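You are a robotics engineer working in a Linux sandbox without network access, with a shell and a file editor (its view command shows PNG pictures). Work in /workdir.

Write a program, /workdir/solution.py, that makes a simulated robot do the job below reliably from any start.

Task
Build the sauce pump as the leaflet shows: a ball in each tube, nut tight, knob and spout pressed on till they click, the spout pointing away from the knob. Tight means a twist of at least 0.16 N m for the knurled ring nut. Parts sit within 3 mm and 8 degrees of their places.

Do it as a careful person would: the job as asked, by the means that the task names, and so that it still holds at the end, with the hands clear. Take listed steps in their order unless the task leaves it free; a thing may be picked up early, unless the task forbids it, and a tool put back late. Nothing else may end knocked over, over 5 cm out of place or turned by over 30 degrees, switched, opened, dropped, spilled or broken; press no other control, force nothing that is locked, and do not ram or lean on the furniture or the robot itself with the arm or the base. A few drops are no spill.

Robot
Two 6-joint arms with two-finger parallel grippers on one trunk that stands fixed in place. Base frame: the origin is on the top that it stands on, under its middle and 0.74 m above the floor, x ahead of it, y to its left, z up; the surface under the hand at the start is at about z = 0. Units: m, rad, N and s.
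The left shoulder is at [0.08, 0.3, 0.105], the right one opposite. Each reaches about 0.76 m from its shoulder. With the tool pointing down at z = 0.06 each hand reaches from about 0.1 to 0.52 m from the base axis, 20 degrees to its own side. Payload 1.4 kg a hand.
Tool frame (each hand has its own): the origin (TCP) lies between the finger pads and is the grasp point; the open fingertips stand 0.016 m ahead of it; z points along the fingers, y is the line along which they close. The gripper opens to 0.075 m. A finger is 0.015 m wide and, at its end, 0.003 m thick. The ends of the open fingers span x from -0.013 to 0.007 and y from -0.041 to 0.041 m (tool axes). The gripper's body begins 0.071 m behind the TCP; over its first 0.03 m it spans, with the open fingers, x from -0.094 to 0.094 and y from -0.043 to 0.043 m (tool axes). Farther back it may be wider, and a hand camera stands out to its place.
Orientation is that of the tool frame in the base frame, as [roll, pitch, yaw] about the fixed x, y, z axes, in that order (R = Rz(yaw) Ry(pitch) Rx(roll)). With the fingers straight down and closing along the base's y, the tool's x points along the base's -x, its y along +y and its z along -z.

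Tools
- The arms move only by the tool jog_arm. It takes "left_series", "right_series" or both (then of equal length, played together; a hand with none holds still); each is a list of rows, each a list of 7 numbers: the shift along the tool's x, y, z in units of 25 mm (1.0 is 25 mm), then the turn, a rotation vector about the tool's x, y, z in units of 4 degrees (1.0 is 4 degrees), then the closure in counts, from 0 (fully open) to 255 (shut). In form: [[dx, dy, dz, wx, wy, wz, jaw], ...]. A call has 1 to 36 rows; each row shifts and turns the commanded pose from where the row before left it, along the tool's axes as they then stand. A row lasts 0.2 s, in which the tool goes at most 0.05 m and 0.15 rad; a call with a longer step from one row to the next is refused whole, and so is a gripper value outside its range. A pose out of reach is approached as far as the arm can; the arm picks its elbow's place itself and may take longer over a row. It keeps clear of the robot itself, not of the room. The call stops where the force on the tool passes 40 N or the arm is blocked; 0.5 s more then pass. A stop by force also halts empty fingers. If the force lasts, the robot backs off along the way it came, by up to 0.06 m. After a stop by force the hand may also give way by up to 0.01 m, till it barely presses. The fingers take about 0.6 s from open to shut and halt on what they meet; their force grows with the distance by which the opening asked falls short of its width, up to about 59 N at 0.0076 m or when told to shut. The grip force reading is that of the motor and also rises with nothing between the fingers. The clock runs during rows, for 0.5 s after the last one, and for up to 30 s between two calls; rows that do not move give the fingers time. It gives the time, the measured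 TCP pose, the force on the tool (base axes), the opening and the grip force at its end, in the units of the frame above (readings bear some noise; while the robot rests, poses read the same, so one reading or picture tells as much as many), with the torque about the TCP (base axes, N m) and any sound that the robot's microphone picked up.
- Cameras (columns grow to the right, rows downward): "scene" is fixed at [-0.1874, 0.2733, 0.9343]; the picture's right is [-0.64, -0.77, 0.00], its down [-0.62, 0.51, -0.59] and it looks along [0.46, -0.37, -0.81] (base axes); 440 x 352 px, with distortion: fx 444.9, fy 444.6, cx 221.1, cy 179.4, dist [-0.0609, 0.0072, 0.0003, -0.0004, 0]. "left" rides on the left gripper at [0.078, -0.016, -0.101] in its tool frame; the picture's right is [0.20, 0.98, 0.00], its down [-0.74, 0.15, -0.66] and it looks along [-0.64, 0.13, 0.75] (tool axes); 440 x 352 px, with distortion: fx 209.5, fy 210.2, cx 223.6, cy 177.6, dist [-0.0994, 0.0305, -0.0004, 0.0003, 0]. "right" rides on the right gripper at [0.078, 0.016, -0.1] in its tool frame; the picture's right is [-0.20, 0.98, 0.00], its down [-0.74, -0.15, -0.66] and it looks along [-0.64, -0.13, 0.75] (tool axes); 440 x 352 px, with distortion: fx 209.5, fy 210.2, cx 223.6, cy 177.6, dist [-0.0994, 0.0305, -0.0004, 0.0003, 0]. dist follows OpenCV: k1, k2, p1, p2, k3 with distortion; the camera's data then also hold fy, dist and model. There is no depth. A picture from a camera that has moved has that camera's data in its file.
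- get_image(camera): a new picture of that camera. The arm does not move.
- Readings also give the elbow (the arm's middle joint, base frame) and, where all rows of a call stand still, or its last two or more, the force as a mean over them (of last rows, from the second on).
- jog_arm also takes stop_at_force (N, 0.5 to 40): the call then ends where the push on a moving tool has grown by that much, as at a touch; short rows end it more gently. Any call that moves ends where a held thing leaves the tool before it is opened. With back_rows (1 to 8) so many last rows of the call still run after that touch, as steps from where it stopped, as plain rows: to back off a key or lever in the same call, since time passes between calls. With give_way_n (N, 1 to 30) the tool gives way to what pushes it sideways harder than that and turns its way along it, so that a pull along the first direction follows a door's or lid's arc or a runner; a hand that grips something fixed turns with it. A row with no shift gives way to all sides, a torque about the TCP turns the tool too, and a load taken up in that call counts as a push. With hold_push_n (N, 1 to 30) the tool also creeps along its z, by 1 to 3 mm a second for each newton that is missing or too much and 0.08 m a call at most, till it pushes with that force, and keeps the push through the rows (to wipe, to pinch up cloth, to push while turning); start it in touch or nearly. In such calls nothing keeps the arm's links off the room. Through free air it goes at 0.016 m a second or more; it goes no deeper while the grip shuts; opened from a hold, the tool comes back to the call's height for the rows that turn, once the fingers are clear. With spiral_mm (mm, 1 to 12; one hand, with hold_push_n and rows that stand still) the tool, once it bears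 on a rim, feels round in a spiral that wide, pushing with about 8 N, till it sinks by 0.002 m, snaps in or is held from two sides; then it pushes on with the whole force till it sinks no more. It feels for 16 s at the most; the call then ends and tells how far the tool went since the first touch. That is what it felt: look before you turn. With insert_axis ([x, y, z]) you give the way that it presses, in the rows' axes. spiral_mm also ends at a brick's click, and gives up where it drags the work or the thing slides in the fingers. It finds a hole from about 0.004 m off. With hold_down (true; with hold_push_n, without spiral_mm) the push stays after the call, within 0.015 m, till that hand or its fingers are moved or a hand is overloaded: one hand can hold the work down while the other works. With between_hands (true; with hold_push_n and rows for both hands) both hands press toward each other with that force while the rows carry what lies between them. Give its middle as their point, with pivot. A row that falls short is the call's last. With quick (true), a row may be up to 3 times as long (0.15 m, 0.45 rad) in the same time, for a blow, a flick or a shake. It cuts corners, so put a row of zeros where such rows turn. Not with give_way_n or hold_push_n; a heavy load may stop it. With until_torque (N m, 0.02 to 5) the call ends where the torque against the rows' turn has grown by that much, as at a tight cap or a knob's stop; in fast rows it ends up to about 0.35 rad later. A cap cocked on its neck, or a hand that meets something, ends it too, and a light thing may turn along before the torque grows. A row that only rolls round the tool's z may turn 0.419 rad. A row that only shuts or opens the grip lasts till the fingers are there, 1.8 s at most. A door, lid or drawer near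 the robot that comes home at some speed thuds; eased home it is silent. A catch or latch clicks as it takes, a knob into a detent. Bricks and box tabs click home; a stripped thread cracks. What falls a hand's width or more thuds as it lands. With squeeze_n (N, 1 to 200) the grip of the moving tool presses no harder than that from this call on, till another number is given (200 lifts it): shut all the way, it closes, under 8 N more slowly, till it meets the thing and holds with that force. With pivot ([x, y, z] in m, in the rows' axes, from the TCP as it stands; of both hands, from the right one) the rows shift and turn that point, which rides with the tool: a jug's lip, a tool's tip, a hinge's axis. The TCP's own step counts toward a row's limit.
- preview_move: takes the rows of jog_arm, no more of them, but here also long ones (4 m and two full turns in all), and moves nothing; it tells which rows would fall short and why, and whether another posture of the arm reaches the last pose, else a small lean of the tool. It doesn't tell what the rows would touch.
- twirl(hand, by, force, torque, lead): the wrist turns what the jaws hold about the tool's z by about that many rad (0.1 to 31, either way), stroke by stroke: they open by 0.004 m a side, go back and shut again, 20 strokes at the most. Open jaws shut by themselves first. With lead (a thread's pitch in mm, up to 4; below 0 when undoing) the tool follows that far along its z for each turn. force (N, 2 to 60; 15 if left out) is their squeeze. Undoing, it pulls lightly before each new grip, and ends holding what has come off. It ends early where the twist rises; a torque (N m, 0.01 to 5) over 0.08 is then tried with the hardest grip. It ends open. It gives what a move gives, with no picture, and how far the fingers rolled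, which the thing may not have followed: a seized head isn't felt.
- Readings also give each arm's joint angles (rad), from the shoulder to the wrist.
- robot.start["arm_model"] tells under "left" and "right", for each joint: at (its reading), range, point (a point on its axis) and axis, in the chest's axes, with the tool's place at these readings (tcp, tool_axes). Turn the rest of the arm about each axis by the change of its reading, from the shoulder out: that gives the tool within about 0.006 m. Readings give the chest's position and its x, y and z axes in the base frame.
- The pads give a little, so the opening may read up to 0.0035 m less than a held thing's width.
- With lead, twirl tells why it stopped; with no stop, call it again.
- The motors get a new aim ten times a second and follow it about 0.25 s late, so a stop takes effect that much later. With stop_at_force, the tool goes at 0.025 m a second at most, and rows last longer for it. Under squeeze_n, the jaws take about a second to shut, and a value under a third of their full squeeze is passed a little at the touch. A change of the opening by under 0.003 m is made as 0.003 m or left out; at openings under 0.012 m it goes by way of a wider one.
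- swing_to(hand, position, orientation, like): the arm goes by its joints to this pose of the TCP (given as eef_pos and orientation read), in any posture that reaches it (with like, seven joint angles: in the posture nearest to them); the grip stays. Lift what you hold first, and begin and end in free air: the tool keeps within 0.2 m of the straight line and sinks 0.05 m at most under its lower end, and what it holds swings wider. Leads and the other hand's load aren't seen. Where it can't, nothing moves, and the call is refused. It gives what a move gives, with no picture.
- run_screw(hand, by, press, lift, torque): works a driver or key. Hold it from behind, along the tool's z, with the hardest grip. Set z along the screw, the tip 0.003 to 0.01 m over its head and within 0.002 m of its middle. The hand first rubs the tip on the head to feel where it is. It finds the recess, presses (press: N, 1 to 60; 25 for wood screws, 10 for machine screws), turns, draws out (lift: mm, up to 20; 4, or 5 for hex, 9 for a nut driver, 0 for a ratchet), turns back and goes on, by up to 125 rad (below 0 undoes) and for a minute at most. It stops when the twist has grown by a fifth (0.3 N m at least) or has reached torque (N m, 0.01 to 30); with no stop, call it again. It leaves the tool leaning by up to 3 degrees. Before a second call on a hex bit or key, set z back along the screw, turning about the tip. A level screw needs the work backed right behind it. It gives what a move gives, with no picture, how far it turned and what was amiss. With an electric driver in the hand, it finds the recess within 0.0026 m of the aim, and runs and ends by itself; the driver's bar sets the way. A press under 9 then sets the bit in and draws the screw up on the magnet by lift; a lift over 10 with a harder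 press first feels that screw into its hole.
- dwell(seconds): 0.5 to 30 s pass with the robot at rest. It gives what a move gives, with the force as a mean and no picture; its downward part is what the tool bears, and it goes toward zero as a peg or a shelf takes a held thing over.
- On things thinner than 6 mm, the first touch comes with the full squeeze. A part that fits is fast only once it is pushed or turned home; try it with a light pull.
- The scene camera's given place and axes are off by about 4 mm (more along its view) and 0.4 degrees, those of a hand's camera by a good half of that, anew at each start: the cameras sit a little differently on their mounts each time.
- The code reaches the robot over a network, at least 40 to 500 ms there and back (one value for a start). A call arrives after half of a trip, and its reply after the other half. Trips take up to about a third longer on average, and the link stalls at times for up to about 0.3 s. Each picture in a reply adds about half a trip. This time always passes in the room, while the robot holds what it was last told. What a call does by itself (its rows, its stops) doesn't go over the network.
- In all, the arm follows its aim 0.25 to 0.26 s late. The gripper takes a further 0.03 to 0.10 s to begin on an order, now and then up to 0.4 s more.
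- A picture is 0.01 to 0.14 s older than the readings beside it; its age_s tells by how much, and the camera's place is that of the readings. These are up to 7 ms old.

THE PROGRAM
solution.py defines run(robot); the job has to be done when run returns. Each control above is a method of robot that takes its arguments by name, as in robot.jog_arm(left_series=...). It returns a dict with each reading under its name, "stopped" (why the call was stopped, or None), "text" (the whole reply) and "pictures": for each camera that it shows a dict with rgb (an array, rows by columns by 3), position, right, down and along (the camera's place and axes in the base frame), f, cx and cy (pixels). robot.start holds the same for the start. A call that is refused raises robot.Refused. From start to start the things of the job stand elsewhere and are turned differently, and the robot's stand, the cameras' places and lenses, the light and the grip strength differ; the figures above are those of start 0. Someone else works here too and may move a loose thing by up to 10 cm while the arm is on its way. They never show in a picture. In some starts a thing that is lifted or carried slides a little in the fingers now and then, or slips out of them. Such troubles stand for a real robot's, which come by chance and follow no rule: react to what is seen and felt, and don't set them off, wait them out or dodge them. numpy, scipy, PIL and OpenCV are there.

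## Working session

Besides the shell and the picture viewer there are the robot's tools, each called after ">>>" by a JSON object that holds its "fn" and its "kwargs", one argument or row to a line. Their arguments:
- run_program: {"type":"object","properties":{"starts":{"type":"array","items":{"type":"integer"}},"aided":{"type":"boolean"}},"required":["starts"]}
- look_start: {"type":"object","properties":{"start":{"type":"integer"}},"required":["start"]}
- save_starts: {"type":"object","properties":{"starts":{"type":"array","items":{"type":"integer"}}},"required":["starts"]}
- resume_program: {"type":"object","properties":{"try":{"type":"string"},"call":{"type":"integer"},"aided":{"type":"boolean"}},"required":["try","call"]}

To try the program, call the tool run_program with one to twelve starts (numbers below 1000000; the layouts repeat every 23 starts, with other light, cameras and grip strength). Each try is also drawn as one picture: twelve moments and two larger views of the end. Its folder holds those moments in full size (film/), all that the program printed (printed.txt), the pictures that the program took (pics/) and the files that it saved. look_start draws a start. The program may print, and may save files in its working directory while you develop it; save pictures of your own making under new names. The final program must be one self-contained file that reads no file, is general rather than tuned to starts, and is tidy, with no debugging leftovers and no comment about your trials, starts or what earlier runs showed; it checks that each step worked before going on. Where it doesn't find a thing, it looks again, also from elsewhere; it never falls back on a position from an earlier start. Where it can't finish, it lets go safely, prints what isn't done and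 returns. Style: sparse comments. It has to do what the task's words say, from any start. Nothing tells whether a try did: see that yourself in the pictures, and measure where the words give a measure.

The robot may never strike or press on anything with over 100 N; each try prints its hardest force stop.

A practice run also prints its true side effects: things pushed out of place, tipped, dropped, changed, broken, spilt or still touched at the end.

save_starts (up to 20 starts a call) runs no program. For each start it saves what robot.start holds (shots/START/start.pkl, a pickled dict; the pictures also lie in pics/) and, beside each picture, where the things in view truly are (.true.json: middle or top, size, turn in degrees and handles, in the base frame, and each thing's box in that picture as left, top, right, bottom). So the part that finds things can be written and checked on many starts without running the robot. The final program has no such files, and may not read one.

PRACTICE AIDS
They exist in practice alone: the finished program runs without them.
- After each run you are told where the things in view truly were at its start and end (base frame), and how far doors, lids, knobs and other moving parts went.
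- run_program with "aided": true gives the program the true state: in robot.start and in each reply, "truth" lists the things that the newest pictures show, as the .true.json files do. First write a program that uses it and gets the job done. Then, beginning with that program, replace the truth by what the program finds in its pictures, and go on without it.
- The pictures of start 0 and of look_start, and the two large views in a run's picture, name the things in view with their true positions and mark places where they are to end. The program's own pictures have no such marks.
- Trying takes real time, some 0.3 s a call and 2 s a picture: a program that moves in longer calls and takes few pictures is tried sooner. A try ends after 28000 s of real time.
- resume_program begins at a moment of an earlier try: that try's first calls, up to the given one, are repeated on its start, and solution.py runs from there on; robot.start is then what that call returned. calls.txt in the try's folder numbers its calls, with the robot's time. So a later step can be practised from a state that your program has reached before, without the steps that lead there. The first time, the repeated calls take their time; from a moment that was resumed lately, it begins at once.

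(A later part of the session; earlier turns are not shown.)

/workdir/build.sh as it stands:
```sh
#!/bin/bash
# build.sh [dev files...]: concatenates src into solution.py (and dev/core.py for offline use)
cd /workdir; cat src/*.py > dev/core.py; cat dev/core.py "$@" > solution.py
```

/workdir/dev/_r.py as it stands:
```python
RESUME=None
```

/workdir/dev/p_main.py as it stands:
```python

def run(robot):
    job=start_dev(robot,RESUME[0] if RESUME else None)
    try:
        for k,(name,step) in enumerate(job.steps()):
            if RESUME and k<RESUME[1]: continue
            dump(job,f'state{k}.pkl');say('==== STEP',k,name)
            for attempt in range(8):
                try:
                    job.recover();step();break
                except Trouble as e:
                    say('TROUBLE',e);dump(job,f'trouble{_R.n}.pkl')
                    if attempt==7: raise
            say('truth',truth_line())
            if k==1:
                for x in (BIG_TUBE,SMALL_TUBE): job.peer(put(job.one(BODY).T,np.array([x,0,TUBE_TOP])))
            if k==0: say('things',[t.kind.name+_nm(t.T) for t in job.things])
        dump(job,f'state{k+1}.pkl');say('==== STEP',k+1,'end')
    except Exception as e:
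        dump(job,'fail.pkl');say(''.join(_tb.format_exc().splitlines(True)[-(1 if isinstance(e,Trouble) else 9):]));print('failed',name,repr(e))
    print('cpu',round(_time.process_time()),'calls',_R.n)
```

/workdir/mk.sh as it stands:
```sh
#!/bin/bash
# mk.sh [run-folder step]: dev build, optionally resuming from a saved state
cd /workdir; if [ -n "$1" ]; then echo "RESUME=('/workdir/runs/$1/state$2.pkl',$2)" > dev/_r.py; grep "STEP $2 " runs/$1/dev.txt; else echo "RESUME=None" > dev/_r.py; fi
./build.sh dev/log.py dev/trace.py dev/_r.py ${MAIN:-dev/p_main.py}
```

```bash
cd /workdir && cat dev/rv.py dev/h3.py; ls runs/020_start4 runs | head -80; grep -n "spring" runs/020_start4/dev.txt | cut -c1-200 | head -20
```

```text
"""rebuild the views of a run around a dumped job"""
from sh import *
def views_from(run,j,n0,n1):
    L=load('/workdir/runs/'+run);S={s[0]:s for s in shots(run)};V=[]
    for n,(f,a,r) in enumerate(L[:n1+1]):
        if f in('jog_arm','swing_to'):
            for arm in j.arms: arm.read(r)
        if f=='get_image' and n>=n0 and n in S:
            arm=j.arms[a['camera']=='right'];v=View(r['pictures'][arm.name],arm,j.other(arm).solids());v.T=S[n][1];v.n=n;v.truth=r.get('truth');V.append(v)
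    j.part_from_ground(V);return V
class Th:
    def __init__(s,k,T): s.kind,s.T=k,T
    def where(s): return s.T
"""hunt test on calibrated logs: true finds vs best false find"""
from rp import *
import sys,time
KS=[globals()[k] for k in sys.argv[1].split(',')] if sys.argv[1]!='all' else (CROCK, KNOB, LID, BODY, PLUNGER, NUT, COLLAR, SPOUT, SPRING, BALL)
for a in sys.argv[2:]:
    t0=time.time();L=load(f'/workdir/runs/{a}');tr=logtruth(L);sc=Scout(Stub(L));out=[]
    for o in tr:
        if o['tilt']<3 and KINDS[o['name']] not in (SPRING,BALL): sc.add(KINDS[o['name']],tpose(o),resting(.0005,.006))
    for v in replay(L,sc):
        if v.arm.first_view is None: v.arm.first_view=v;v.arm.usable=True;sc.sight_fingers(v)
        sc.observe(v,sc.things);sc.views.append(v)
        if len(sc.views)==18: break
    sc.review(sc.views);sc.note_table();sc.part_from_ground(sc.views)
    order=[LEAFLET,BOARD,CROCK, KNOB, LID, BODY, PLUNGER, NUT, COLLAR, SPOUT, SPRING, BALL]
    sc.things=[t for t in sc.things if t.kind not in KS]
    for kind in KS:
        O=[o for o in tr if KINDS[o['name']] is kind];s_=kind.name[:3]
        for k in range(len(O)+1):
            s,sup,T,_=sc.best_guess(kind,sc.views,None,None,count=6000 if kind.lathed else 14000)
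            if T is None: s_+=' none';continue
            c=put(T,kind.shape.middle);e=min([size(c[:2]-o['centre'][:2]) for o in O],default=1)*1000
            ok=e<(12 if kind is SPOUT else 6)
            s_+=f" {'' if ok else 'x' if k==len(O) else 'XX'}{s*100:.0f}/{sup*100:.0f}"+('' if ok else f'@{c[0]*1000:.0f},{c[1]*1000:.0f}l{np.degrees(lean(T)):.0f}')
            if not ok and k<len(O) and kind is BALL:
                cl=[Clues(v,kind,sc.things,sc.table[v.arm]) for v in sc.views];s_+=str((merit(cl,np.array([tpose(o) for o in O]),1.2)*100).round())
            if ok: sc.rest(sc.add(kind,T,resting(0)),T,.003)
        out.append(s_)
    print(a[9:],' | '.join(out),round(time.time()-t0),flush=True)
runs:
002_start1
004_start0
005_start0
006_start0
007_start0
008_start23
009_start0
009_start1
009_start3
009_start4
010_start0
012_start0
012_start3
012_start5
013_start0
013_start1
013_start10
013_start11
013_start2
013_start3
013_start4
013_start5
013_start6
013_start7
013_start8
013_start9
014_start0
014_start1
014_start3
014_start5
015_start0
015_start1
015_start3
015_start5
016_start1
016_start3
016_start4
016_start5
017_start1
018_start1
019_start1
020_start1
020_start3
020_start4
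020_start5
020_start6
020_start8

runs/020_start4:
calls.txt
dev.txt
fail.pkl
film
film.png
log.pkl
pics
printed.txt
shots.pkl
solution.py
state0.pkl
state1.pkl
state2.pkl
trouble120.pkl
trouble151.pkl
trouble182.pkl
trouble79.pkl
trouble85.pkl
trouble90.pkl
50:  44  134.0  40.5  > locate spring None
51:  44  134.0  41.5   best_guess spring . spring None = (0.373 0.346 T[ 232.3 -195.5   -0.8]l0y-111 0.000)
57:  44  134.0  43.5  things ['leafletT[637.1 -26.   -0. ]l0y-75', 'boardT[ 432.8 -393.8    0.3]l0y-85', 'crockT[335.8 -92.   -0.6]l0y-93', 'knobT[ 492.6 -200.2    0.3]l0y144', 'lidT[368.  275.5   0.2
112:  90  223.3  51.1  !! pick the spring has moved
113:  90  223.3  51.1  TROUBLE the spring has moved
114:  91  224.6  51.1  > look_over spring T[ 232.1 -194.9   -0.7]l0y-111
115:  93  226.5  51.4   look right spring = False  leaf+85 boar+57 croc+50 knob+57 coll+65 coll+65 spou+38 ball+64 spri-2/0.0mm
116:  93  226.5  51.4  look_over spring T[ 232.1 -194.9   -0.7]l0y-111 = False
117:  93  226.5  51.4  > locate spring . (. 0.130)
118:  93  226.5  51.7   best_guess spring . spring (. 0.130) = (0.053 0.252 T[216.1 -72.2  11.6]l84y43 0.100)
120:  95  230.9  52.4   best_guess spring . spring (. 0.130) = (0.178 0.358 T[ 255.8 -124.9    8.2]l75y-135 0.100)
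121:  95  230.9  52.4   > look_over spring T[ 255.8 -124.9    8.2]l75y-135
122:  97  234.0  52.6    look right spring = False  leaf+85 boar+57 plun+54 nut+39 coll+55 spri-3/0.0mm
123:  97  234.0  52.6   look_over spring T[ 255.8 -124.9    8.2]l75y-135 = False
124:  97  234.0  53.1   best_guess spring . spring (. 0.130) = (0.105 0.310 T[ 253.7 -122.3   12.2]l82y-136 0.100)
125:  97  234.0  53.1   > look_over spring T[ 253.7 -122.3   12.2]l82y-136
126:  99  236.5  53.4    look right spring = False  leaf+85 boar+45 knob+50 lid+33 plun+31 coll+63 coll+63 ball+69 spri-2/0.0mm
127:  99  236.5  53.4   look_over spring T[ 253.7 -122.3   12.2]l82y-136 = False
128:  99  236.5  54.0   best_guess spring . spring (. 0.130) = (0.050 0.276 T[ 253.5 -122.3   12.4]l82y-135 0.100)
130: 101  239.6  54.9   best_guess spring . spring (. 0.169) = (0.037 0.288 T[ 253.8 -122.5   15.1]l89y-134 0.100)
```

```bash
cd /workdir && dev/py h3.py SPRING 013_start0 013_start1 013_start2 013_start3 013_start4 013_start5 013_start6 013_start7 013_start8 013_start9 013_start10 013_start11 2>&1 | tail -20; cat src/30_parts.py
```

```text
0 spr 52/40 x25/19@366,-415l99 5
1 spr 65/54 x29/23@562,-550l102 4
2 spr 78/63 x39/20@283,317l77 3
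3 spr 64/51 none 4
4 spr 71/58 x25/38@515,-364l100 5
5 spr 70/60 x16/11@423,-601l96 4
6 spr 48/48 x6/15@345,-432l91 5
7 spr 56/51 x45/41@207,-304l104 5
8 spr 23/31 x11/22@347,-21l73 5
9 spr 53/40 x17/19@409,-291l0 5
10 spr 69/54 x18/25@412,-398l0 5
11 spr 74/56 x42/35@247,-377l106 5
# ---------------------------------------------------------------- the parts

BIG_TUBE, SMALL_TUBE, TUBE_TOP = -0.0309, 0.0343, 0.130
CROCK_TOP, CROCK_FLOOR = 0.110, 0.008
PEGS = np.array([(-90, 35, 9.3, 27), (-25, 35, 10.5, 27), (-95, -40, 6, 16), (-45, -40, 6, 16), (15, -40, 5, 17),
                 (80, -40, 5, 17)])


def crock_skins():
    profile = ((2, 0), (0, 2), (0, 108.2), (0.7, 109.4), (2, 110), (3.9, 110), (5.2, 109.4), (5.9, 108.2), (5.9, 6))
    return [np.array([rounded(75 - i, 50 - i, 15 - i, z) for i, z in profile])]


def body_skins():
    big, small = BIG_TUBE * 1000, SMALL_TUBE * 1000
    a, b = np.linspace(1.525, 2 * np.pi - 1.525, 18), np.linspace(-1.525, 1.525, 14)
    foot = np.c_[np.r_[big + 20 * np.cos(a), small + 17 * np.cos(b)], np.r_[20 * np.sin(a), 17 * np.sin(b)]]
    return [capped([np.c_[foot, np.full(32, z)] for z in (0, 15)]),
            lathe([(18, 15), (18, 130), (14.8, 130), (14.8, 15)], big),
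            lathe([(10.9, 15), (10.9, 130), (7.8, 130), (7.8, 15)], small)]


def lid_skins():
    return [block((-76, -51, 0), (76, 51, 2)), block((-40, 48.6, 2), (40, 51, 17)),
            block((-40, -51, 2), (40, -48.6, 17)),
            lathe([(20, 2), (19, 2), (19, 0)], -30), lathe([(13.2, 2), (12.2, 2), (12.2, 0)], 35)]


def spout_skins():
    path = bent([(0, 36.6), (0, 61.2), (57.5, 69.2), (69.9, 50.8)], (13.2, 9.5))
    tip = path[-1] + unit(path[-1] - path[-2]) * 9.8
    return [lathe([(11.2, 8), (12.4, 0), (15, 0), (15, 29.8), (5.4, 36.6), (5.4, 36.7)]), pipe(path, 5.4),
            capped(pipe(np.array([path[-1], tip]), 6))]


def leaflet_skins():
    return [put(shift(0, -96, 4.7) @ about(0, np.radians(60)), block((-210, 0, -3), (210, 301.4, 0)))]


def board_skins():
    pegs = [lathe([(r, 10), (r, z), (0, z)], x, y, 16) for x, y, r, z in PEGS]
    return [block((-125, -70, 0), (125, 70, 10))] + pegs


class Kind:
    """What is known of a sort of part. Its origin is at its foot and its z points up when it stands.

    rests: the ways it may lie, as (axis, degrees about it, spread in rad).
    """

    def __init__(self, name, skins, colour, rests, holds=(), mass=0.01, squeeze=0, lathed=False, flips=False, least=0.3,
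                 layer="fine"):
        self.name, self.colour, self.holds, self.mass, self.squeeze = name, colour, holds, mass, squeeze
        self.lathed, self.flips, self.least = lathed, flips, least
        self.shape = Shape(skins, layer)
        self.rests = np.array([about(axis, np.radians(angle)) for axis, angle, _ in rests])
        self.wobble = np.array([rest[2] for rest in rests])
        step = float(np.clip(self.shape.radius / 20, 0.002, 0.01))
        strewn = self.shape.surface(int(4 * self.shape.areas.sum() / step ** 2))[0]
        self.points = np.vstack([thinned(self.shape.P, 0.002), thinned(strewn, step)])
        self.hull = thinned(self.points, max(0.008, self.shape.radius / 8))
        self.corners = self.points[np.unique((self.points @ DIRECTIONS.T).argmax(0))]

    @functools.cache
    def aspect(self, direction):
        """Samples as seen from a direction: edges, points a little along them, the surface and a halo round it."""
        shape = self.shape
        eye = shape.middle + DIRECTIONS[direction] * (0.3 + shape.radius)
        i, face = RANDOM.permutation(shape.edges(eye)), shape.surface(300)[0]
        halo = shape.P[np.resize(i, 400)]
        halo = halo + unit(np.cross(halo - eye, RANDOM.normal(size=(400, 3)))) * (0.004 + 0.06 * shape.radius)
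        beside = [~shape.hides(eye, 2 * (halo + k * (shape.P[np.resize(i, 400)] - halo)) - eye) for k in (0, 0.7)]
        groups = (shape.P[i], shape.P[i] + shape.tangent[i] * 0.001, face[~shape.hides(eye, face)], halo[np.all(beside, 0)])
        return np.float32([np.resize(group, (48, 3)) for group in groups])


class Hold:
    """A place to grip: the fingers close across the z of its frame, or only along its y if it is flat.

    They may reach `below` under its origin; `deepest` is how far up the pads it may come.
    """

    def __init__(self, frame, width, below, deepest=0.0, cost=0.0, flat=False):
        self.frame, self.cost, self.flat = pose(frame[:3, 3] / 1000, frame[:3, :3]), cost, flat
        self.width, self.below, self.deepest = width / 1000, below / 1000, deepest / 1000


STANDING, LYING, LEANING, HEAD_DOWN = (0, 0, 0), (0, 90, 0.1), (0, 40, 0.15), (0, 180, 0)
CROCK = Kind("crock", crock_skins(), "tan", [STANDING])
BOARD = Kind("board", board_skins(), "tan", [STANDING], least=0.45)
LEAFLET = Kind("leaflet", leaflet_skins(), "white", [STANDING], least=0.7)
BODY = Kind("body", body_skins(), "steel", [STANDING, LYING, (0, -90, 0.1)], mass=0.2, squeeze=200,
            holds=[Hold(shift(x, 0, z), width, 30, cost=(x > 0) / 2 + (z < 118))
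                   for x, width in ((-30.9, 36), (34.3, 21.8)) for z in (118, 70)])
LID = Kind("lid", lid_skins(), "steel", [STANDING], mass=0.12, squeeze=200,
           holds=[Hold(shift(x, y, 11), 2.4, 7.5, cost=abs(x) / 50, flat=True) for x in (-15, 0, 15) for y in (-49.8, 49.8)])
SPOUT = Kind("spout", spout_skins(), "steel", [(0, 100, 0.15), (0, -100, 0.15), (1, 42, 0.1)], mass=0.06, squeeze=200,
             least=0.25, holds=[Hold(shift(z=17), 30, 17, 2), Hold(shift(20, 0, 64) @ about(1, 1.43), 10.8, 99, 4, 1.5)])
SPRING = Kind("spring", [lathe([(0, 0), (12.5, 0), (12.5, 50), (0, 50)])], "steel", [STANDING, LYING], lathed=True,
              flips=True, squeeze=25, least=0.25, layer="filled", holds=[Hold(shift(z=40), 26, 12, 2)])
BALL = Kind("ball", [lathe([(0, 0)] + [(5.6 * np.sin(t), 7 - 5.6 * np.cos(t)) for t in np.linspace(0.6, np.pi, 11)], n=24)],
            "steel", [STANDING], lathed=True, squeeze=20, least=0.25, layer="matte", holds=[Hold(shift(z=6.4), 12.8, 6.4)])
PLUNGER = Kind("plunger", [lathe([(0, 0), (14.1, 0), (14.1, 15.5), (6, 15.5), (6, 113.5), (4.5, 115), (0, 115)])],
               "steel", [STANDING, LYING], lathed=True, mass=0.08, squeeze=200,
               holds=[Hold(shift(z=102), 12, 30), Hold(shift(z=85), 12, 10, cost=0.5)])
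NUT = Kind("nut", [lathe([(0, 0), (23.9, 0), (23.9, 22.2), (22.1, 24), (6.4, 24), (6.4, 14)])], "steel", [STANDING],
           lathed=True, mass=0.06, squeeze=40, holds=[Hold(shift(z=13), 47.8, 12)])
COLLAR = Kind("collar", [lathe([(7.1, 6.5), (7.1, 0), (12.8, 0), (12.8, 13), (7.1, 13), (7.1, 6.5)])], "white",
              [STANDING, LEANING, LYING], lathed=True, flips=True, squeeze=20, holds=[Hold(shift(z=7.5), 25.6, 6.5)])
KNOB = Kind("knob", [lathe([(0, 0), (11.2, 0), (11.2, 15), (20.2, 17), (20.2, 25), (15.6, 32), (0, 32)])], "red",
            [STANDING, (0, 60, 0.2), HEAD_DOWN], lathed=True, squeeze=200, holds=[Hold(shift(z=21), 40.4, 18, 2)])


class Thing:
    """A part in the room. While a hand holds it, T is its pose in the tool frame."""

    def __init__(self, kind, T):
        self.kind, self.T, self.hand = kind, T, None
        self.missed_in = None  # the first view that showed its place empty
        self.blind_spots = []  # where a camera has wrongly missed it

    def where(self):
        return self.T if self.hand is None else self.hand.tool() @ self.T

    def miss(self, view):
        if not any(size(view.T[:3, 3] - eye) < 0.06 for eye in self.blind_spots):
            self.missed_in = self.missed_in or view
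```

```bash
cd /workdir && ./mk.sh && cp -r src /tmp/src_021 && free -m
```

```text
               total        used        free      shared  buff/cache   available
Mem:            3984         365        3409          13         436        3619
Swap:              0           0           0
```

>>> {"fn": "run_program", "kwargs": {
  "starts": [4,5,6,7,8,9,10,11],
  "aided": true
}}

```text
start 4: the program ran to its end; ended at 1012 s after 537 calls; force stops 0; side effects: none; picture: runs/021_start4/film.png
truly, at the start (base frame, m): sauce crock middle [0.338, -0.092, 0.055], turned -93.0 degrees; pump body middle [0.242, 0.153, 0.065], turned 47.0 degrees; pump spring middle [0.234, -0.198, 0.025], turned 24.0 degrees; plunger middle [0.372, 0.101, 0.058], turned -39.0 degrees; pump lid middle [0.367, 0.275, 0.009], turned 66.0 degrees; portion collar middle [0.212, -0.317, 0.007], turned -89.0 degrees; portion collar middle [0.333, -0.257, 0.007], turned -65.0 degrees; knurled ring nut middle [0.285, 0.037, 0.012], turned 42.0 degrees; pump knob middle [0.494, -0.201, 0.016], turned -84.0 degrees; pump spout middle [0.486, -0.353, 0.015], turned -172.0 degrees; parts board middle [0.435, -0.395, 0.014], turned -84.0 degrees; leaflet middle [0.639, -0.025, 0.133], turned -74.0 degrees
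truly, at the end (base frame, m): sauce crock middle [0.338, -0.092, 0.055], turned -93.0 degrees; pump body middle [0.338, -0.093, 0.073], turned 85.0 degrees; plunger middle [0.335, -0.123, 0.148], turned -57.0 degrees; pump lid middle [0.338, -0.093, 0.119], turned 86.0 degrees; portion collar middle [0.335, -0.123, 0.153], turned -125.0 degrees; portion collar middle [0.335, -0.123, 0.166], turned -27.0 degrees; knurled ring nut middle [0.335, -0.123, 0.134], turned 58.0 degrees; pump knob middle [0.335, -0.123, 0.209], turned -77.0 degrees; pump spout middle [0.486, -0.353, 0.015], turned -172.0 degrees; leaflet middle [0.639, -0.025, 0.133], turned -74.0 degrees; parts board middle [0.435, -0.395, 0.014], turned -84.0 degrees
failed spout on Trouble('no hand can take the spout to its place')
cpu 88 calls 537

start 5: the program ran to its end; ended at 475 s after 173 calls; force stops 0; side effects: none; picture: runs/021_start5/film.png
truly, at the start (base frame, m): sauce crock middle [0.354, -0.182, 0.055], turned -60.0 degrees; pump body middle [0.248, -0.062, 0.065], turned 158.0 degrees; valve ball middle [0.591, -0.389, 0.007], turned 95.0 degrees; valve ball middle [0.325, -0.5, 0.007], turned 72.0 degrees; pump spring middle [0.187, -0.192, 0.025], turned -61.0 degrees; plunger middle [0.321, 0.018, 0.058], turned -72.0 degrees; pump lid middle [0.413, 0.22, 0.009], turned -171.0 degrees; portion collar middle [0.584, -0.51, 0.007], turned 66.0 degrees; portion collar middle [0.292, -0.325, 0.007], turned 13.0 degrees; knurled ring nut middle [0.247, 0.181, 0.012], turned -52.0 degrees; pump knob middle [0.528, -0.307, 0.016], turned -62.0 degrees; pump spout middle [0.402, -0.625, 0.013], turned -87.0 degrees; parts board middle [0.435, -0.455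, 0.014], turned -85.0 degrees
truly, at the end (base frame, m): sauce crock middle [0.355, -0.181, 0.055], turned -60.0 degrees; pump body middle [0.144, -0.134, 0.019], turned 85.0 degrees; pump spring middle [0.183, -0.435, 0.013], turned 48.0 degrees; plunger middle [0.321, 0.018, 0.058], turned -72.0 degrees; pump lid middle [0.413, 0.22, 0.009], turned -171.0 degrees; portion collar middle [0.584, -0.51, 0.007], turned 66.0 degrees; portion collar middle [0.292, -0.325, 0.007], turned 13.0 degrees; knurled ring nut middle [0.247, 0.181, 0.012], turned -52.0 degrees; pump knob middle [0.528, -0.307, 0.016], turned -62.0 degrees; pump spout middle [0.402, -0.625, 0.013], turned -87.0 degrees
failed body in the crock Trouble('the right arm fell short')
cpu 114 calls 173

start 6: the program ran to its end; ended at 3456 s after 1521 calls; force stops 0; side effects: pump spout is still touched; picture: runs/021_start6/film.png
truly, at the start (base frame, m): sauce crock middle [0.141, -0.14, 0.055], turned -28.0 degrees; pump body middle [0.213, -0.024, 0.065], turned -10.0 degrees; pump spring middle [0.537, -0.35, 0.025], turned 178.0 degrees; plunger middle [0.337, 0.028, 0.058], turned -61.0 degrees; pump lid middle [0.405, 0.231, 0.009], turned -61.0 degrees; portion collar middle [0.214, -0.526, 0.007], turned -28.0 degrees; portion collar middle [0.373, -0.289, 0.007], turned -7.0 degrees; knurled ring nut middle [0.142, 0.075, 0.012], turned -138.0 degrees; pump knob middle [0.334, -0.183, 0.016], turned 39.0 degrees; pump spout middle [0.353, -0.448, 0.016], turned -64.0 degrees; parts board middle [0.458, -0.448, 0.014], turned -67.0 degrees; leaflet middle [0.627, -0.126, 0.133], turned -74.0 degrees
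truly, at the end (base frame, m): sauce crock middle [0.141, -0.141, 0.055], turned -28.0 degrees; pump body middle [0.143, -0.142, 0.073], turned -28.0 degrees; plunger middle [0.116, -0.128, 0.148], turned -91.0 degrees; pump lid middle [0.14, -0.143, 0.119], turned -28.0 degrees; portion collar middle [0.116, -0.128, 0.153], turned 88.0 degrees; portion collar middle [0.116, -0.128, 0.166], turned 66.0 degrees; knurled ring nut middle [0.115, -0.128, 0.134], turned 165.0 degrees; pump knob middle [0.116, -0.128, 0.209], turned 78.0 degrees; pump spout middle [0.209, -0.166, 0.186], turned -17.0 degrees; parts board middle [0.458, -0.448, 0.014], turned -67.0 degrees; leaflet middle [0.627, -0.126, 0.133], turned -74.0 degrees
failed spout on Trouble('the knob has moved')
cpu 119 calls 1521

start 7: the program ran to its end; ended at 552 s after 270 calls; force stops 0; side effects: pump plunger is still touched; picture: runs/021_start7/film.png
truly, at the start (base frame, m): sauce crock middle [0.305, -0.122, 0.055], turned -137.0 degrees; pump body middle [0.187, 0.049, 0.065], turned -167.0 degrees; valve ball middle [0.418, -0.252, 0.007], turned -105.0 degrees; pump spring middle [0.357, -0.5, 0.035], turned 177.0 degrees; plunger middle [0.276, 0.119, 0.058], turned -106.0 degrees; pump lid middle [0.405, 0.232, 0.009], turned -70.0 degrees; portion collar middle [0.168, -0.147, 0.007], turned -99.0 degrees; portion collar middle [0.406, -0.475, 0.012], turned 43.0 degrees; knurled ring nut middle [0.135, 0.129, 0.012], turned 134.0 degrees; pump knob middle [0.46, -0.177, 0.016], turned -92.0 degrees; pump spout middle [0.231, -0.324, 0.013], turned -16.0 degrees; parts board middle [0.342, -0.378, 0.014], turned -98.0 degrees; leaflet middle [0.637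, -0.023, 0.133], turned -75.0 degrees
truly, at the end (base frame, m): sauce crock middle [0.305, -0.122, 0.055], turned -137.0 degrees; pump body middle [0.304, -0.123, 0.073], turned 44.0 degrees; valve ball middle [0.283, -0.144, 0.031], turned 107.0 degrees; pump spring middle [0.315, -0.127, 0.049], turned -64.0 degrees; plunger middle [0.28, -0.142, 0.202], turned -128.0 degrees; pump lid middle [0.405, 0.232, 0.009], turned -70.0 degrees; portion collar middle [0.168, -0.147, 0.007], turned -99.0 degrees; portion collar middle [0.407, -0.475, 0.012], turned 43.0 degrees; pump knob middle [0.46, -0.177, 0.016], turned -92.0 degrees; pump spout middle [0.229, -0.324, 0.013], turned -18.0 degrees; parts board middle [0.338, -0.378, 0.014], turned -96.0 degrees; leaflet middle [0.637, -0.023, 0.133], turned -75.0 degrees
failed plunger Trouble('the board has moved')
cpu 71 calls 270

start 8: the program ran to its end; ended at 1231 s after 625 calls; force stops 0; side effects: none; picture: runs/021_start8/film.png
truly, at the start (base frame, m): sauce crock middle [0.359, -0.099, 0.055], turned -75.0 degrees; pump body middle [0.098, 0.045, 0.065], turned 148.0 degrees; valve ball middle [0.37, -0.479, 0.007], turned 117.0 degrees; pump spring middle [0.31, -0.323, 0.035], turned -93.0 degrees; plunger middle [0.323, 0.118, 0.058], turned -52.0 degrees; pump lid middle [0.354, 0.324, 0.009], turned 27.0 degrees; portion collar middle [0.349, -0.393, 0.017], turned -78.0 degrees; portion collar middle [0.524, -0.355, 0.007], turned 9.0 degrees; knurled ring nut middle [0.298, 0.04, 0.012], turned -151.0 degrees; pump knob middle [0.481, -0.192, 0.016], turned -50.0 degrees; pump spout middle [0.249, -0.309, 0.018], turned -120.0 degrees; parts board middle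 [0.322, -0.319, 0.014], turned -53.0 degrees; leaflet middle [0.637, -0.023, 0.133], turned -75.0 degrees
truly, at the end (base frame, m): sauce crock middle [0.359, -0.099, 0.055], turned -75.0 degrees; pump body middle [0.359, -0.099, 0.073], turned 103.0 degrees; plunger middle [0.366, -0.13, 0.148], turned -80.0 degrees; pump lid middle [0.36, -0.099, 0.119], turned 104.0 degrees; portion collar middle [0.365, -0.129, 0.166], turned -83.0 degrees; knurled ring nut middle [0.366, -0.129, 0.134], turned -154.0 degrees; pump knob middle [0.366, -0.13, 0.209], turned -72.0 degrees; pump spout middle [0.092, -0.026, 0.011], turned -93.0 degrees; leaflet middle [0.637, -0.023, 0.133], turned -75.0 degrees; parts board middle [0.322, -0.318, 0.014], turned -54.0 degrees
failed spout on Trouble('no hand can take the spout to its place')
cpu 109 calls 625

start 9: the program ran to its end; ended at 2001 s after 787 calls; force stops 0; side effects: none; picture: runs/021_start9/film.png
truly, at the start (base frame, m): sauce crock middle [0.23, -0.119, 0.055], turned 179.0 degrees; pump body middle [0.212, 0.102, 0.065], turned -42.0 degrees; valve ball middle [0.331, -0.209, 0.007], turned 50.0 degrees; valve ball middle [0.401, -0.096, 0.007], turned -127.0 degrees; pump spring middle [0.528, -0.407, 0.035], turned 147.0 degrees; plunger middle [0.324, 0.109, 0.058], turned -70.0 degrees; pump lid middle [0.357, 0.253, 0.009], turned -158.0 degrees; portion collar middle [0.382, -0.165, 0.007], turned 112.0 degrees; portion collar middle [0.289, -0.476, 0.007], turned 70.0 degrees; knurled ring nut middle [0.149, 0.007, 0.012], turned -75.0 degrees; pump knob middle [0.498, -0.201, 0.016], turned -57.0 degrees; pump spout middle [0.454, -0.305, 0.03], turned -15.0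 degrees; parts board middle [0.437, -0.359, 0.014], turned -68.0 degrees; leaflet middle [0.637, -0.023, 0.133], turned -75.0 degrees
truly, at the end (base frame, m): sauce crock middle [0.23, -0.119, 0.055], turned 179.0 degrees; plunger middle [0.199, -0.117, 0.148], turned -89.0 degrees; pump lid middle [0.23, -0.12, 0.119], turned -2.0 degrees; portion collar middle [0.199, -0.117, 0.166], turned 147.0 degrees; portion collar middle [0.199, -0.117, 0.153], turned 160.0 degrees; knurled ring nut middle [0.199, -0.117, 0.134], turned -101.0 degrees; pump knob middle [0.199, -0.117, 0.209], turned -36.0 degrees; pump spout middle [0.258, -0.09, 0.159], turned 100.0 degrees; parts board middle [0.437, -0.359, 0.014], turned -68.0 degrees; leaflet middle [0.637, -0.023, 0.133], turned -75.0 degrees
failed spout turned and clicked Trouble('the knob has moved')
cpu 152 calls 787

start 10: the program ran to its end; ended at 1851 s after 874 calls; force stops 0; side effects: none; picture: runs/021_start10/film.png
truly, at the start (base frame, m): sauce crock middle [0.358, -0.096, 0.055], turned -60.0 degrees; pump body middle [0.175, 0.101, 0.065], turned -126.0 degrees; valve ball middle [0.369, -0.492, 0.007], turned 60.0 degrees; pump spring middle [0.179, -0.043, 0.025], turned 122.0 degrees; plunger middle [0.366, 0.131, 0.058], turned -51.0 degrees; pump lid middle [0.305, 0.263, 0.009], turned -139.0 degrees; portion collar middle [0.352, -0.366, 0.013], turned -157.0 degrees; portion collar middle [0.222, -0.254, 0.007], turned 101.0 degrees; knurled ring nut middle [0.184, -0.143, 0.012], turned 126.0 degrees; pump knob middle [0.484, -0.195, 0.016], turned -49.0 degrees; pump spout middle [0.385, -0.404, 0.025], turned -166.0 degrees; parts board middle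 [0.429, -0.355, 0.014], turned -75.0 degrees; leaflet middle [0.637, -0.023, 0.133], turned -75.0 degrees
truly, at the end (base frame, m): sauce crock middle [0.354, -0.094, 0.055], turned -71.0 degrees; pump body middle [0.355, -0.096, 0.073], turned 111.0 degrees; plunger middle [0.366, -0.125, 0.148], turned -84.0 degrees; pump lid middle [0.355, -0.095, 0.119], turned 109.0 degrees; portion collar middle [0.366, -0.125, 0.166], turned 72.0 degrees; portion collar middle [0.366, -0.125, 0.153], turned 166.0 degrees; knurled ring nut middle [0.366, -0.125, 0.134], turned 162.0 degrees; pump knob middle [0.366, -0.125, 0.209], turned -50.0 degrees; pump spout middle [0.337, -0.033, 0.158], turned 100.0 degrees; parts board middle [0.429, -0.355, 0.014], turned -75.0 degrees
cpu 139 calls 874

start 11: the program ran to its end; ended at 4647 s after 1722 calls; force stops 0; side effects: pump spout is still touched; pump crock is still touched; pump lid is still touched; picture: runs/021_start11/film.png
truly, at the start (base frame, m): sauce crock middle [0.306, -0.118, 0.055], turned 134.0 degrees; pump body middle [0.135, -0.007, 0.065], turned -31.0 degrees; valve ball middle [0.454, -0.286, 0.017], turned -130.0 degrees; pump spring middle [0.372, -0.503, 0.025], turned -125.0 degrees; plunger middle [0.295, 0.098, 0.058], turned -52.0 degrees; pump lid middle [0.297, 0.295, 0.009], turned -152.0 degrees; portion collar middle [0.595, -0.306, 0.007], turned 127.0 degrees; portion collar middle [0.568, -0.455, 0.017], turned -85.0 degrees; knurled ring nut middle [0.204, 0.098, 0.012], turned 25.0 degrees; pump knob middle [0.294, -0.281, 0.016], turned 62.0 degrees; pump spout middle [0.213, -0.366, 0.013], turned -177.0 degrees; parts board middle [0.492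, -0.383, 0.014], turned -57.0 degrees; leaflet middle [0.637, -0.03, 0.133], turned -73.0 degrees
truly, at the end (base frame, m): sauce crock middle [0.305, -0.108, 0.055], turned 134.0 degrees; pump body middle [0.304, -0.104, 0.074], turned -48.0 degrees; plunger middle [0.285, -0.078, 0.148], turned -70.0 degrees; pump lid middle [0.304, -0.1, 0.119], turned -49.0 degrees; portion collar middle [0.285, -0.078, 0.153], turned 176.0 degrees; portion collar middle [0.285, -0.078, 0.166], turned -45.0 degrees; knurled ring nut middle [0.285, -0.079, 0.135], turned 5.0 degrees; pump knob middle [0.286, -0.076, 0.21], turned 55.0 degrees; pump spout middle [0.295, -0.131, 0.179], turned -169.0 degrees; leaflet middle [0.637, -0.03, 0.133], turned -73.0 degrees; parts board middle [0.493, -0.378, 0.014], turned -58.0 degrees
failed spout on Trouble('the knob has moved')
cpu 107 calls 1722
```

```bash
cd /workdir
cat dev/lg.sh; for s in 4 5 6 7 8 9 10 11; do echo "== $s"; grep -E "STEP|TROUBLE" runs/021_start$s/dev.txt | awk '{printf "%s ", $0; print ""}' | sed -e 's/  */ /g' | cut -c1-90 | awk '/STEP/{printf "[%s@%s] ", $6,$1; next}{ $2="";$3="";$4=""; printf "{%s} ", $0}'; echo; done
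```

```text
#!/bin/bash
# lg.sh run [from-pattern] [width]
awk -v p="${2:-STEP 1}" '$0~p{f=1} f' /workdir/runs/$1/dev.txt | sed -E 's/ +/ /g; s/ = None//; s/\[ /[/g; s/ \]/]/g' | cut -d' ' -f2,5- | cut -c1-${3:-150}
== 4
[0@0] [1@43] [2@78] [3@99] [4@123] [5@147] [6@175] [7@247] [8@278] [9@435] [10@463] [11@495] [12@519] [13@537] {537    no hand can take the spout to its place} {537    no hand can take the spout to its place} {537    no hand can take the spout to its place} {537    no hand can take the spout to its place} {537    no hand can take the spout to its place} {537    no hand can take the spout to its place} {537    no hand can take the spout to its place} {537    no hand can take the spout to its place} 
== 5
[0@0] [1@42] {60    the right arm stopped in row 7 (right hand): the held thing left th} {94    the right arm stopped in row 9 (right hand): the arm was blocked (h} {157    the right arm fell short} {159    the right arm fell short} {164    the right arm fell short} {166    the right arm fell short} {171    the right arm fell short} {173    the right arm fell short} 
== 6
[0@0] [1@40] [2@72] [3@96] [4@120] {157    the right arm does not reach} {171    the spring has moved} {190    the right hand meets something} [5@269] [6@376] [7@410] [8@447] [9@641] [10@679] [11@703] [12@728] [13@751] {830    the collar has moved} {834    the collar has moved} {929    the collar has moved} {1096    the spout does not go in} {1295    the spout does not go in} {1472    the spout does not go in} {1518    the knob has moved} {1521    the knob has moved} 
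== 7
[0@0] [1@41] {57    the crock has moved} {73    the crock has moved} [2@106] [3@131] [4@162] {176    the board has moved} {179    the board has moved} {182    the board has moved} {185    the board has moved} {188    the board has moved} {191    the board has moved} {198    the board has moved} [5@220] {234    the board has moved} {237    the board has moved} {240    the board has moved} {253    the board has moved} {256    the board has moved} {259    the board has moved} {262    the board has moved} {270    the board has moved} 
== 8
[0@0] [1@48] [2@88] [3@109] [4@136] [5@158] [6@198] [7@258] [8@291] [9@460] [10@499] [11@528] [12@555] [13@571] {619    the spout is not in its place} {624    no hand can take the spout to its place} {625    no hand can take the spout to its place} {625    no hand can take the spout to its place} {625    no hand can take the spout to its place} {625    no hand can take the spout to its place} {625    no hand can take the spout to its place} {625    no hand can take the spout to its place} 
== 9
[0@0] [1@60] [2@96] [3@121] [4@141] [5@249] [6@287] [7@412] [8@439] [9@604] [10@627] [11@655] [12@695] [13@712] [14@744] {748    the knob has moved} {753    the knob has moved} {758    the knob has moved} {767    the knob has moved} {772    the knob has moved} {777    the knob has moved} {782    the knob has moved} {787    the knob has moved} 
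== 10
[0@0] [1@46] [2@82] [3@107] [4@139] [5@160] [6@198] [7@233] [8@270] [9@424] [10@447] [11@477] [12@503] [13@517] [14@543] {548    the knob has moved} {585    the knob has moved} {591    the knob has moved} {697    the spout does not click on as it should} {819    the spout does not click on as it should} [15@872] [16@874] 
== 11
[0@0] [1@42] {53    the ball has moved} [2@97] [3@127] [4@158] [5@229] [6@261] [7@326] [8@356] [9@505] [10@532] [11@570] [12@603] [13@620] {775    the spout does not go in} {928    the spout does not go in} {1060    the knob has moved} {1191    the knob has moved} {1308    the knob has moved} {1421    the knob has moved} {1583    the spout does not go in} {1722    the knob has moved} 
```

```bash
cd /workdir && ls -l --time-style=full-iso runs/021_start*/dev.txt runs/021_start*/state0.pkl | awk '{print $7,$9}' | cut -c1-8,19-; dev/lg.sh 021_start10 "STEP 13" 170 | cut -c1-170 | head -150
```

```text
04:03:45 runs/021_start10/dev.txt
03:28:23 runs/021_start10/state0.pkl
06:04:52 runs/021_start11/dev.txt
03:28:34 runs/021_start11/state0.pkl
03:47:56 runs/021_start4/dev.txt
03:28:23 runs/021_start4/state0.pkl
03:38:41 runs/021_start5/dev.txt
03:28:23 runs/021_start5/state0.pkl
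05:06:28 runs/021_start6/dev.txt
03:28:33 runs/021_start6/state0.pkl
03:40:17 runs/021_start7/dev.txt
03:28:23 runs/021_start7/state0.pkl
03:52:56 runs/021_start8/dev.txt
03:28:34 runs/021_start8/state0.pkl
04:05:43 runs/021_start9/dev.txt
03:28:34 runs/021_start9/state0.pkl
517 ==== STEP 13 spout on
517 plan spout seat = (right T[0.7 -0. 19.7]l150y-0 . 0.050 seat 0) T[0.7 -0. 19.7]l150y-0
517 > pick right spout T[0.7 -0. 19.7]l150y-0 . 0.050
519 look right spout = True leaf+95 boar+61 spou+50/0.1mm
520 reach T[411.6 -397.5 56.]l166y-167 0.002 miss [-1. 0.1 -0.6] bias [0. -1. 1. -1. -0. -0.]
521 look right spout = True boar+61 spou+48/0.1mm
522 reach T[416.8 -396.3 34.7]l166y-167 0.001 miss [0.1 0.5 -1.2] bias [0. -1. 1. -1. -0. -0.]
523 look right spout = True boar+57 spou+52/0.1mm
524 set_jaw 0 200 w 28.7
526 look right spout = True boar+58 spou+55/0.8mm held T[-10.3 -0.2 17.6]l151y-1
526 plan spout seat = (right T[0.3 0.1 20.4]l151y-0 . 0.000 seat 0) T[0.3 0.1 20.4]l151y-0
526 > lower right seat 0
529 look right spout = True leaf+96 boar+62 knob+63 lid+85 nut+70 coll+35 coll+35 spou+63/0.1mm held T[-10.3 -0.2 17.5]l150y-1
533 reach T[341.3 -64.1 163.3]l150y-12 0.001 miss [-0. 1. -2.7] bias [3. -4. 6. -6. -0. 1.]
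534 look right spout = True leaf+95 boar+61 knob+67 lid+85 nut+75 coll+28 spou+66/0.1mm held T[-10.2 -0.2 17.6]l151y-1
536 reach T[341.4 -64.2 163.3]l150y-12 0.001 miss [0.1 -0.2 0.] bias [2. -6. 10. -8. -2. -0.]
537 look right spout = True leaf+97 boar+59 knob+67 lid+85 nut+76 coll+23 spou+66/0.1mm held T[-10.3 -0.2 17.4]l150y-1
537 > sink right seat 0 0.009 0.003
537 height right seat 0 = 0.021
538 height right seat 0 = 0.013
539 height right seat 0 = 0.006
539 sink right seat 0 0.009 0.003 = True
539 > sink right seat 0 0 0.006
539 height right seat 0 = 0.006
540 height right seat 0 = 0.003
540 sink right seat 0 0 0.006 = True
540 > release right 0.040
541 set_jaw 0.040 w 39.8
543 look right spout = True leaf+96 boar+59 knob+61 lid+85 nut+77 coll+51 coll+51 spou+73/0.7mm
543 truth crock [0.359, -0.096] [0.0, 0.11] y-61 t0 | body [0.358, -0.095] [0.008, 0.138] y118 t0 | spring [0.372, -0.121] [0.04, 0.09] y100 t0 | plunger [0.372, -0.122] 
543 ==== STEP 14 spout turned and clicked
543 > inspect spout
543 > look_over spout T[341.2 -63.8 120.5]l0y-11
545 look right spout = True leaf+96 croc+93 knob-13 lid+62 nut+65 coll+43 coll+43 spou+54/0.3mm
545 look_over spout T[341.2 -63.8 120.5]l0y-11 = True
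545 round_grip spout . 0.030 . = (None None)
545 round_grip spout . 0.030 . = (left .) T[-0.6 1.4 -1.3]l138y112 10
548 look left spout = True leaf+92 croc+58 lid+40 nut+37 coll+37 spou+35/0.6mm
548 TROUBLE the knob has moved
550 > inspect spout
550 > look_over spout T[341.1 -64.3 120.9]l0y-9
552 look left spout = True leaf+94 boar+65 croc+39 knob+56 lid+70 nut+53 coll+41 spou+55/0.9mm
552 look_over spout T[341.1 -64.3 120.9]l0y-9 = True
552 round_grip spout . 0.030 . = (None None)
552 round_grip spout . 0.030 . = (left .) T[-0.6 1.4 -1.3]l138y112 11
554 look left spout = True leaf+95 croc+57 lid+52 nut+38 coll+32 coll+32 spou+42/0.3mm
556 reach T[340.3 -63.5 137.3]l138y112 0.002 miss [0.1 -0.7 0.] bias [0. -4. 1. -2. -0. -0.]
557 look left spout = True leaf+95 croc+48 lid+48 nut+51 spou+51/0.1mm
558 set_jaw 0 200 w 29.2
559 swivel left 1.364
559 > release left 0.050
560 set_jaw 0.050 w 50.2
561 > inspect spout
561 > look_over spout T[341.2 -65. 125.6]l1y66
563 look left spout = True leaf+95 knob+53 lid+71 plun+38 nut+67 coll+35 coll+35 spou+57/1.3mm
563 look_over spout T[341.2 -65. 125.6]l1y66 = True
563 round_grip spout . 0.030 . = (right .) T[-0.9 0.5 -1.7]l120y150 9
566 look right spout = True leaf+85 boar+56 lid+47 body+34 nut+42 coll+10 spou+26/1.3mm
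570 reach T[341.1 -64. 138.8]l120y150 0.002 miss [-0.2 0.4 -0.9] bias [4. -5. 3. 2. 3. 9.]
571 look right spout leaf+80 boar+59 croc+33 lid+45 body+37 nut+40 
573 reach T[341. -63.9 138.8]l120y150 0.002 miss [0. -0.4 -1.3] bias [4. 2. 0. 4. 4. 7.]
574 look right spout leaf+84 boar+58 croc+35 lid+46 body+39 plun+33 nut+43 
576 reach T[341. -63.8 138.8]l120y150 0.002 miss [-0.5 -0.7 0.1] bias [6. 3. -2. 4. 4. 9.]
577 look right spout leaf+84 boar+58 croc+33 lid+46 body+33 nut+45 
578 set_jaw 0 200 w 29.1
579 swivel right 1.178
579 > release right 0.050
580 set_jaw 0.050 w 50.0
581 > inspect spout
581 > look_over spout T[343. -62.5 124.4]l1y117
583 look right spout = True leaf+92 boar+73 knob+41 lid+68 nut+42 coll+30 coll+30 spou+57/3.3mm
583 look_over spout T[343. -62.5 124.4]l1y117 = True
583 round_grip spout . 0.030 . = (right .) T[-0.3 -2. -0.2]l174y-98 3
585 look right spout leaf+85 croc+51 knob-9 lid+66 plun+48 nut+55 coll+36 coll+36 
585 TROUBLE the knob has moved
587 > inspect spout
587 > look_over spout T[342. -65.4 122.2]l1y105
589 look right spout = True leaf+93 boar+66 croc+43 knob+54 lid+70 nut+64 coll+46 coll+46 spou+52/0.8mm
589 look_over spout T[342. -65.4 122.2]l1y105 = True
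589 round_grip spout . 0.030 . = (right .) T[-0.3 -2. -0.2]l174y-98 3
591 look right spout = True leaf+89 croc+59 knob-15 lid+63 plun+65 nut+60 coll+39 coll+39 spou+61/0.5mm
591 TROUBLE the knob has moved
592 > inspect spout
592 > look_over spout T[341.9 -64.8 121.4]l1y105
594 look right spout = True leaf+97 knob+65 lid+73 nut+76 spou+63/0.4mm
594 look_over spout T[341.9 -64.8 121.4]l1y105 = True
594 round_grip spout . 0.030 . = (right .) T[-0.3 -2. -0.2]l174y-98 3
596 look right spout = True leaf+89 croc+45 lid+66 plun+60 nut+64 coll+39 coll+39 spou+55/0.4mm
597 reach T[341.4 -66.5 138.5]l174y-98 0.002 miss [-1.3 0.6 0.] bias [0. 0. -0. 0. 0. 0.]
598 look right spout = True leaf+97 croc+58 lid+65 plun+59 nut+62 coll+31 coll+31 spou+57/0.3mm
599 set_jaw 0 200 w 29.1
600 swivel right 0.205
600 > press right
606 TEXT None ['heard: snap']
607 > release right 0.050
608 set_jaw 0.050 w 50.0
609 > inspect spout
609 > look_over spout T[341.7 -65.7 119.7]l1y117
611 look right spout = True leaf+96 croc+48 lid+74 nut+85 coll+32 coll+32 spou+62/1.6mm
611 look_over spout T[341.7 -65.7 119.7]l1y117 = True
611 round_grip spout . 0.030 . = (right .) T[-0.3 -2. -0.2]l174y-98 3
613 look right spout = True leaf+88 croc+54 lid+64 plun+48 nut+63 coll+38 coll+38 spou+59/0.7mm
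615 reach T[341.2 -66.6 137.2]l174y-98 0.002 miss [0.2 -1.3 0.7] bias [3. -3. 12. -12. 3. 3.]
616 look right spout = True leaf+91 croc+59 lid+65 plun+68 nut+54 coll+35 coll+35 spou+51/0.2mm
617 reach T[341.4 -66.6 137.]l174y-98 0.002 miss [1. 0.4 0.8] bias [3. -3. 12. -12. 3. 3.]
618 look right spout = True leaf+94 croc+59 lid+67 plun+66 nut+59 coll+34 coll+34 spou+62/0.1mm
619 set_jaw 0 200 w 29.9
620 swivel right 0.162
620 > press right
621 > release right 0.050
622 set_jaw 0.050 w 50.2
623 > inspect spout
623 > look_over spout T[345. -62.5 120.9]l0y114
625 look right spout = True leaf+97 croc+30 lid+42 nut+88 spou+70/1.9mm
625 look_over spout T[345. -62.5 120.9]l0y114 = True
625 round_grip spout . 0.030 . = (right .) T[-0.3 -2. -0.2]l174y-98 3
627 look right spout = True leaf+89 plun+50 nut+67 coll+38 coll+38 spou+56/0.6mm
628 reach T[343.5 -64.5 136.8]l174y-98 0.002 miss [-0.6 1.1 0.] bias [0. -0. 1. -2. 0. 0.]
629 look right spout = True leaf+95 plun+40 nut+65 coll+27 spou+62/0.4mm
630 set_jaw 0 200 w 29.6
631 swivel right 0.209
631 > press right
632 > release right 0.050
633 set_jaw 0.050 w 50.0
634 > inspect spout
634 > look_over spout T[344.6 -63. 120.5]l1y113
636 look right spout = True leaf+96 lid+42 spou+54/2.4mm
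636 look_over spout T[344.6 -63. 120.5]l1y113 = True
636 round_grip spout . 0.030 . = (right .) T[-0.3 -2. -0.2]l174y-98 3
638 look right spout = True leaf+82 lid+31 plun+52 nut+62 coll+41 coll+41 spou+57/0.4mm
642 reach T[342.4 -65.6 137.1]l174y-98 0.002 miss [-0.3 0.6 0.2] bias [4. -4. 11. -12. 3. -0.]
643 look right spout = True leaf+96 lid+32 plun+56 nut+57 coll+32 coll+32 spou+62/0.1mm
644 set_jaw 0 200 w 29.4
645 swivel right 0.194
645 > press right
646 > release right 0.050
647 set_jaw 0.050 w 50.0
648 > inspect spout
648 > look_over spout T[343.6 -65. 119.9]l0y113
650 look right spout = True leaf+98 knob+69 lid+36 nut+70 coll+21 spou+63/2.4mm
650 look_over spout T[343.6 -65. 119.9]l0y113 = True
650 round_grip spout . 0.030 . = (right .) T[-0.3 -2. -0.2]l174y-98 3
652 look right spout = True leaf+88 lid+34 plun+62 nut+63 coll+41 coll+41 spou+54/0.5mm
654 reach T[343.3 -65.1 137.]l174y-98 0.002 miss [-0. 0.2 0.8] bias [4. -8. 13. -10. 2. 1.]
655 look right spout = True leaf+94 lid+31 plun+54 nut+64 coll+28 spou+62/0.4mm
656 set_jaw 0 200 w 29.2
657 swivel right 0.198
657 > press right
658 > release right 0.050
659 set_jaw 0.050 w 50.0
```

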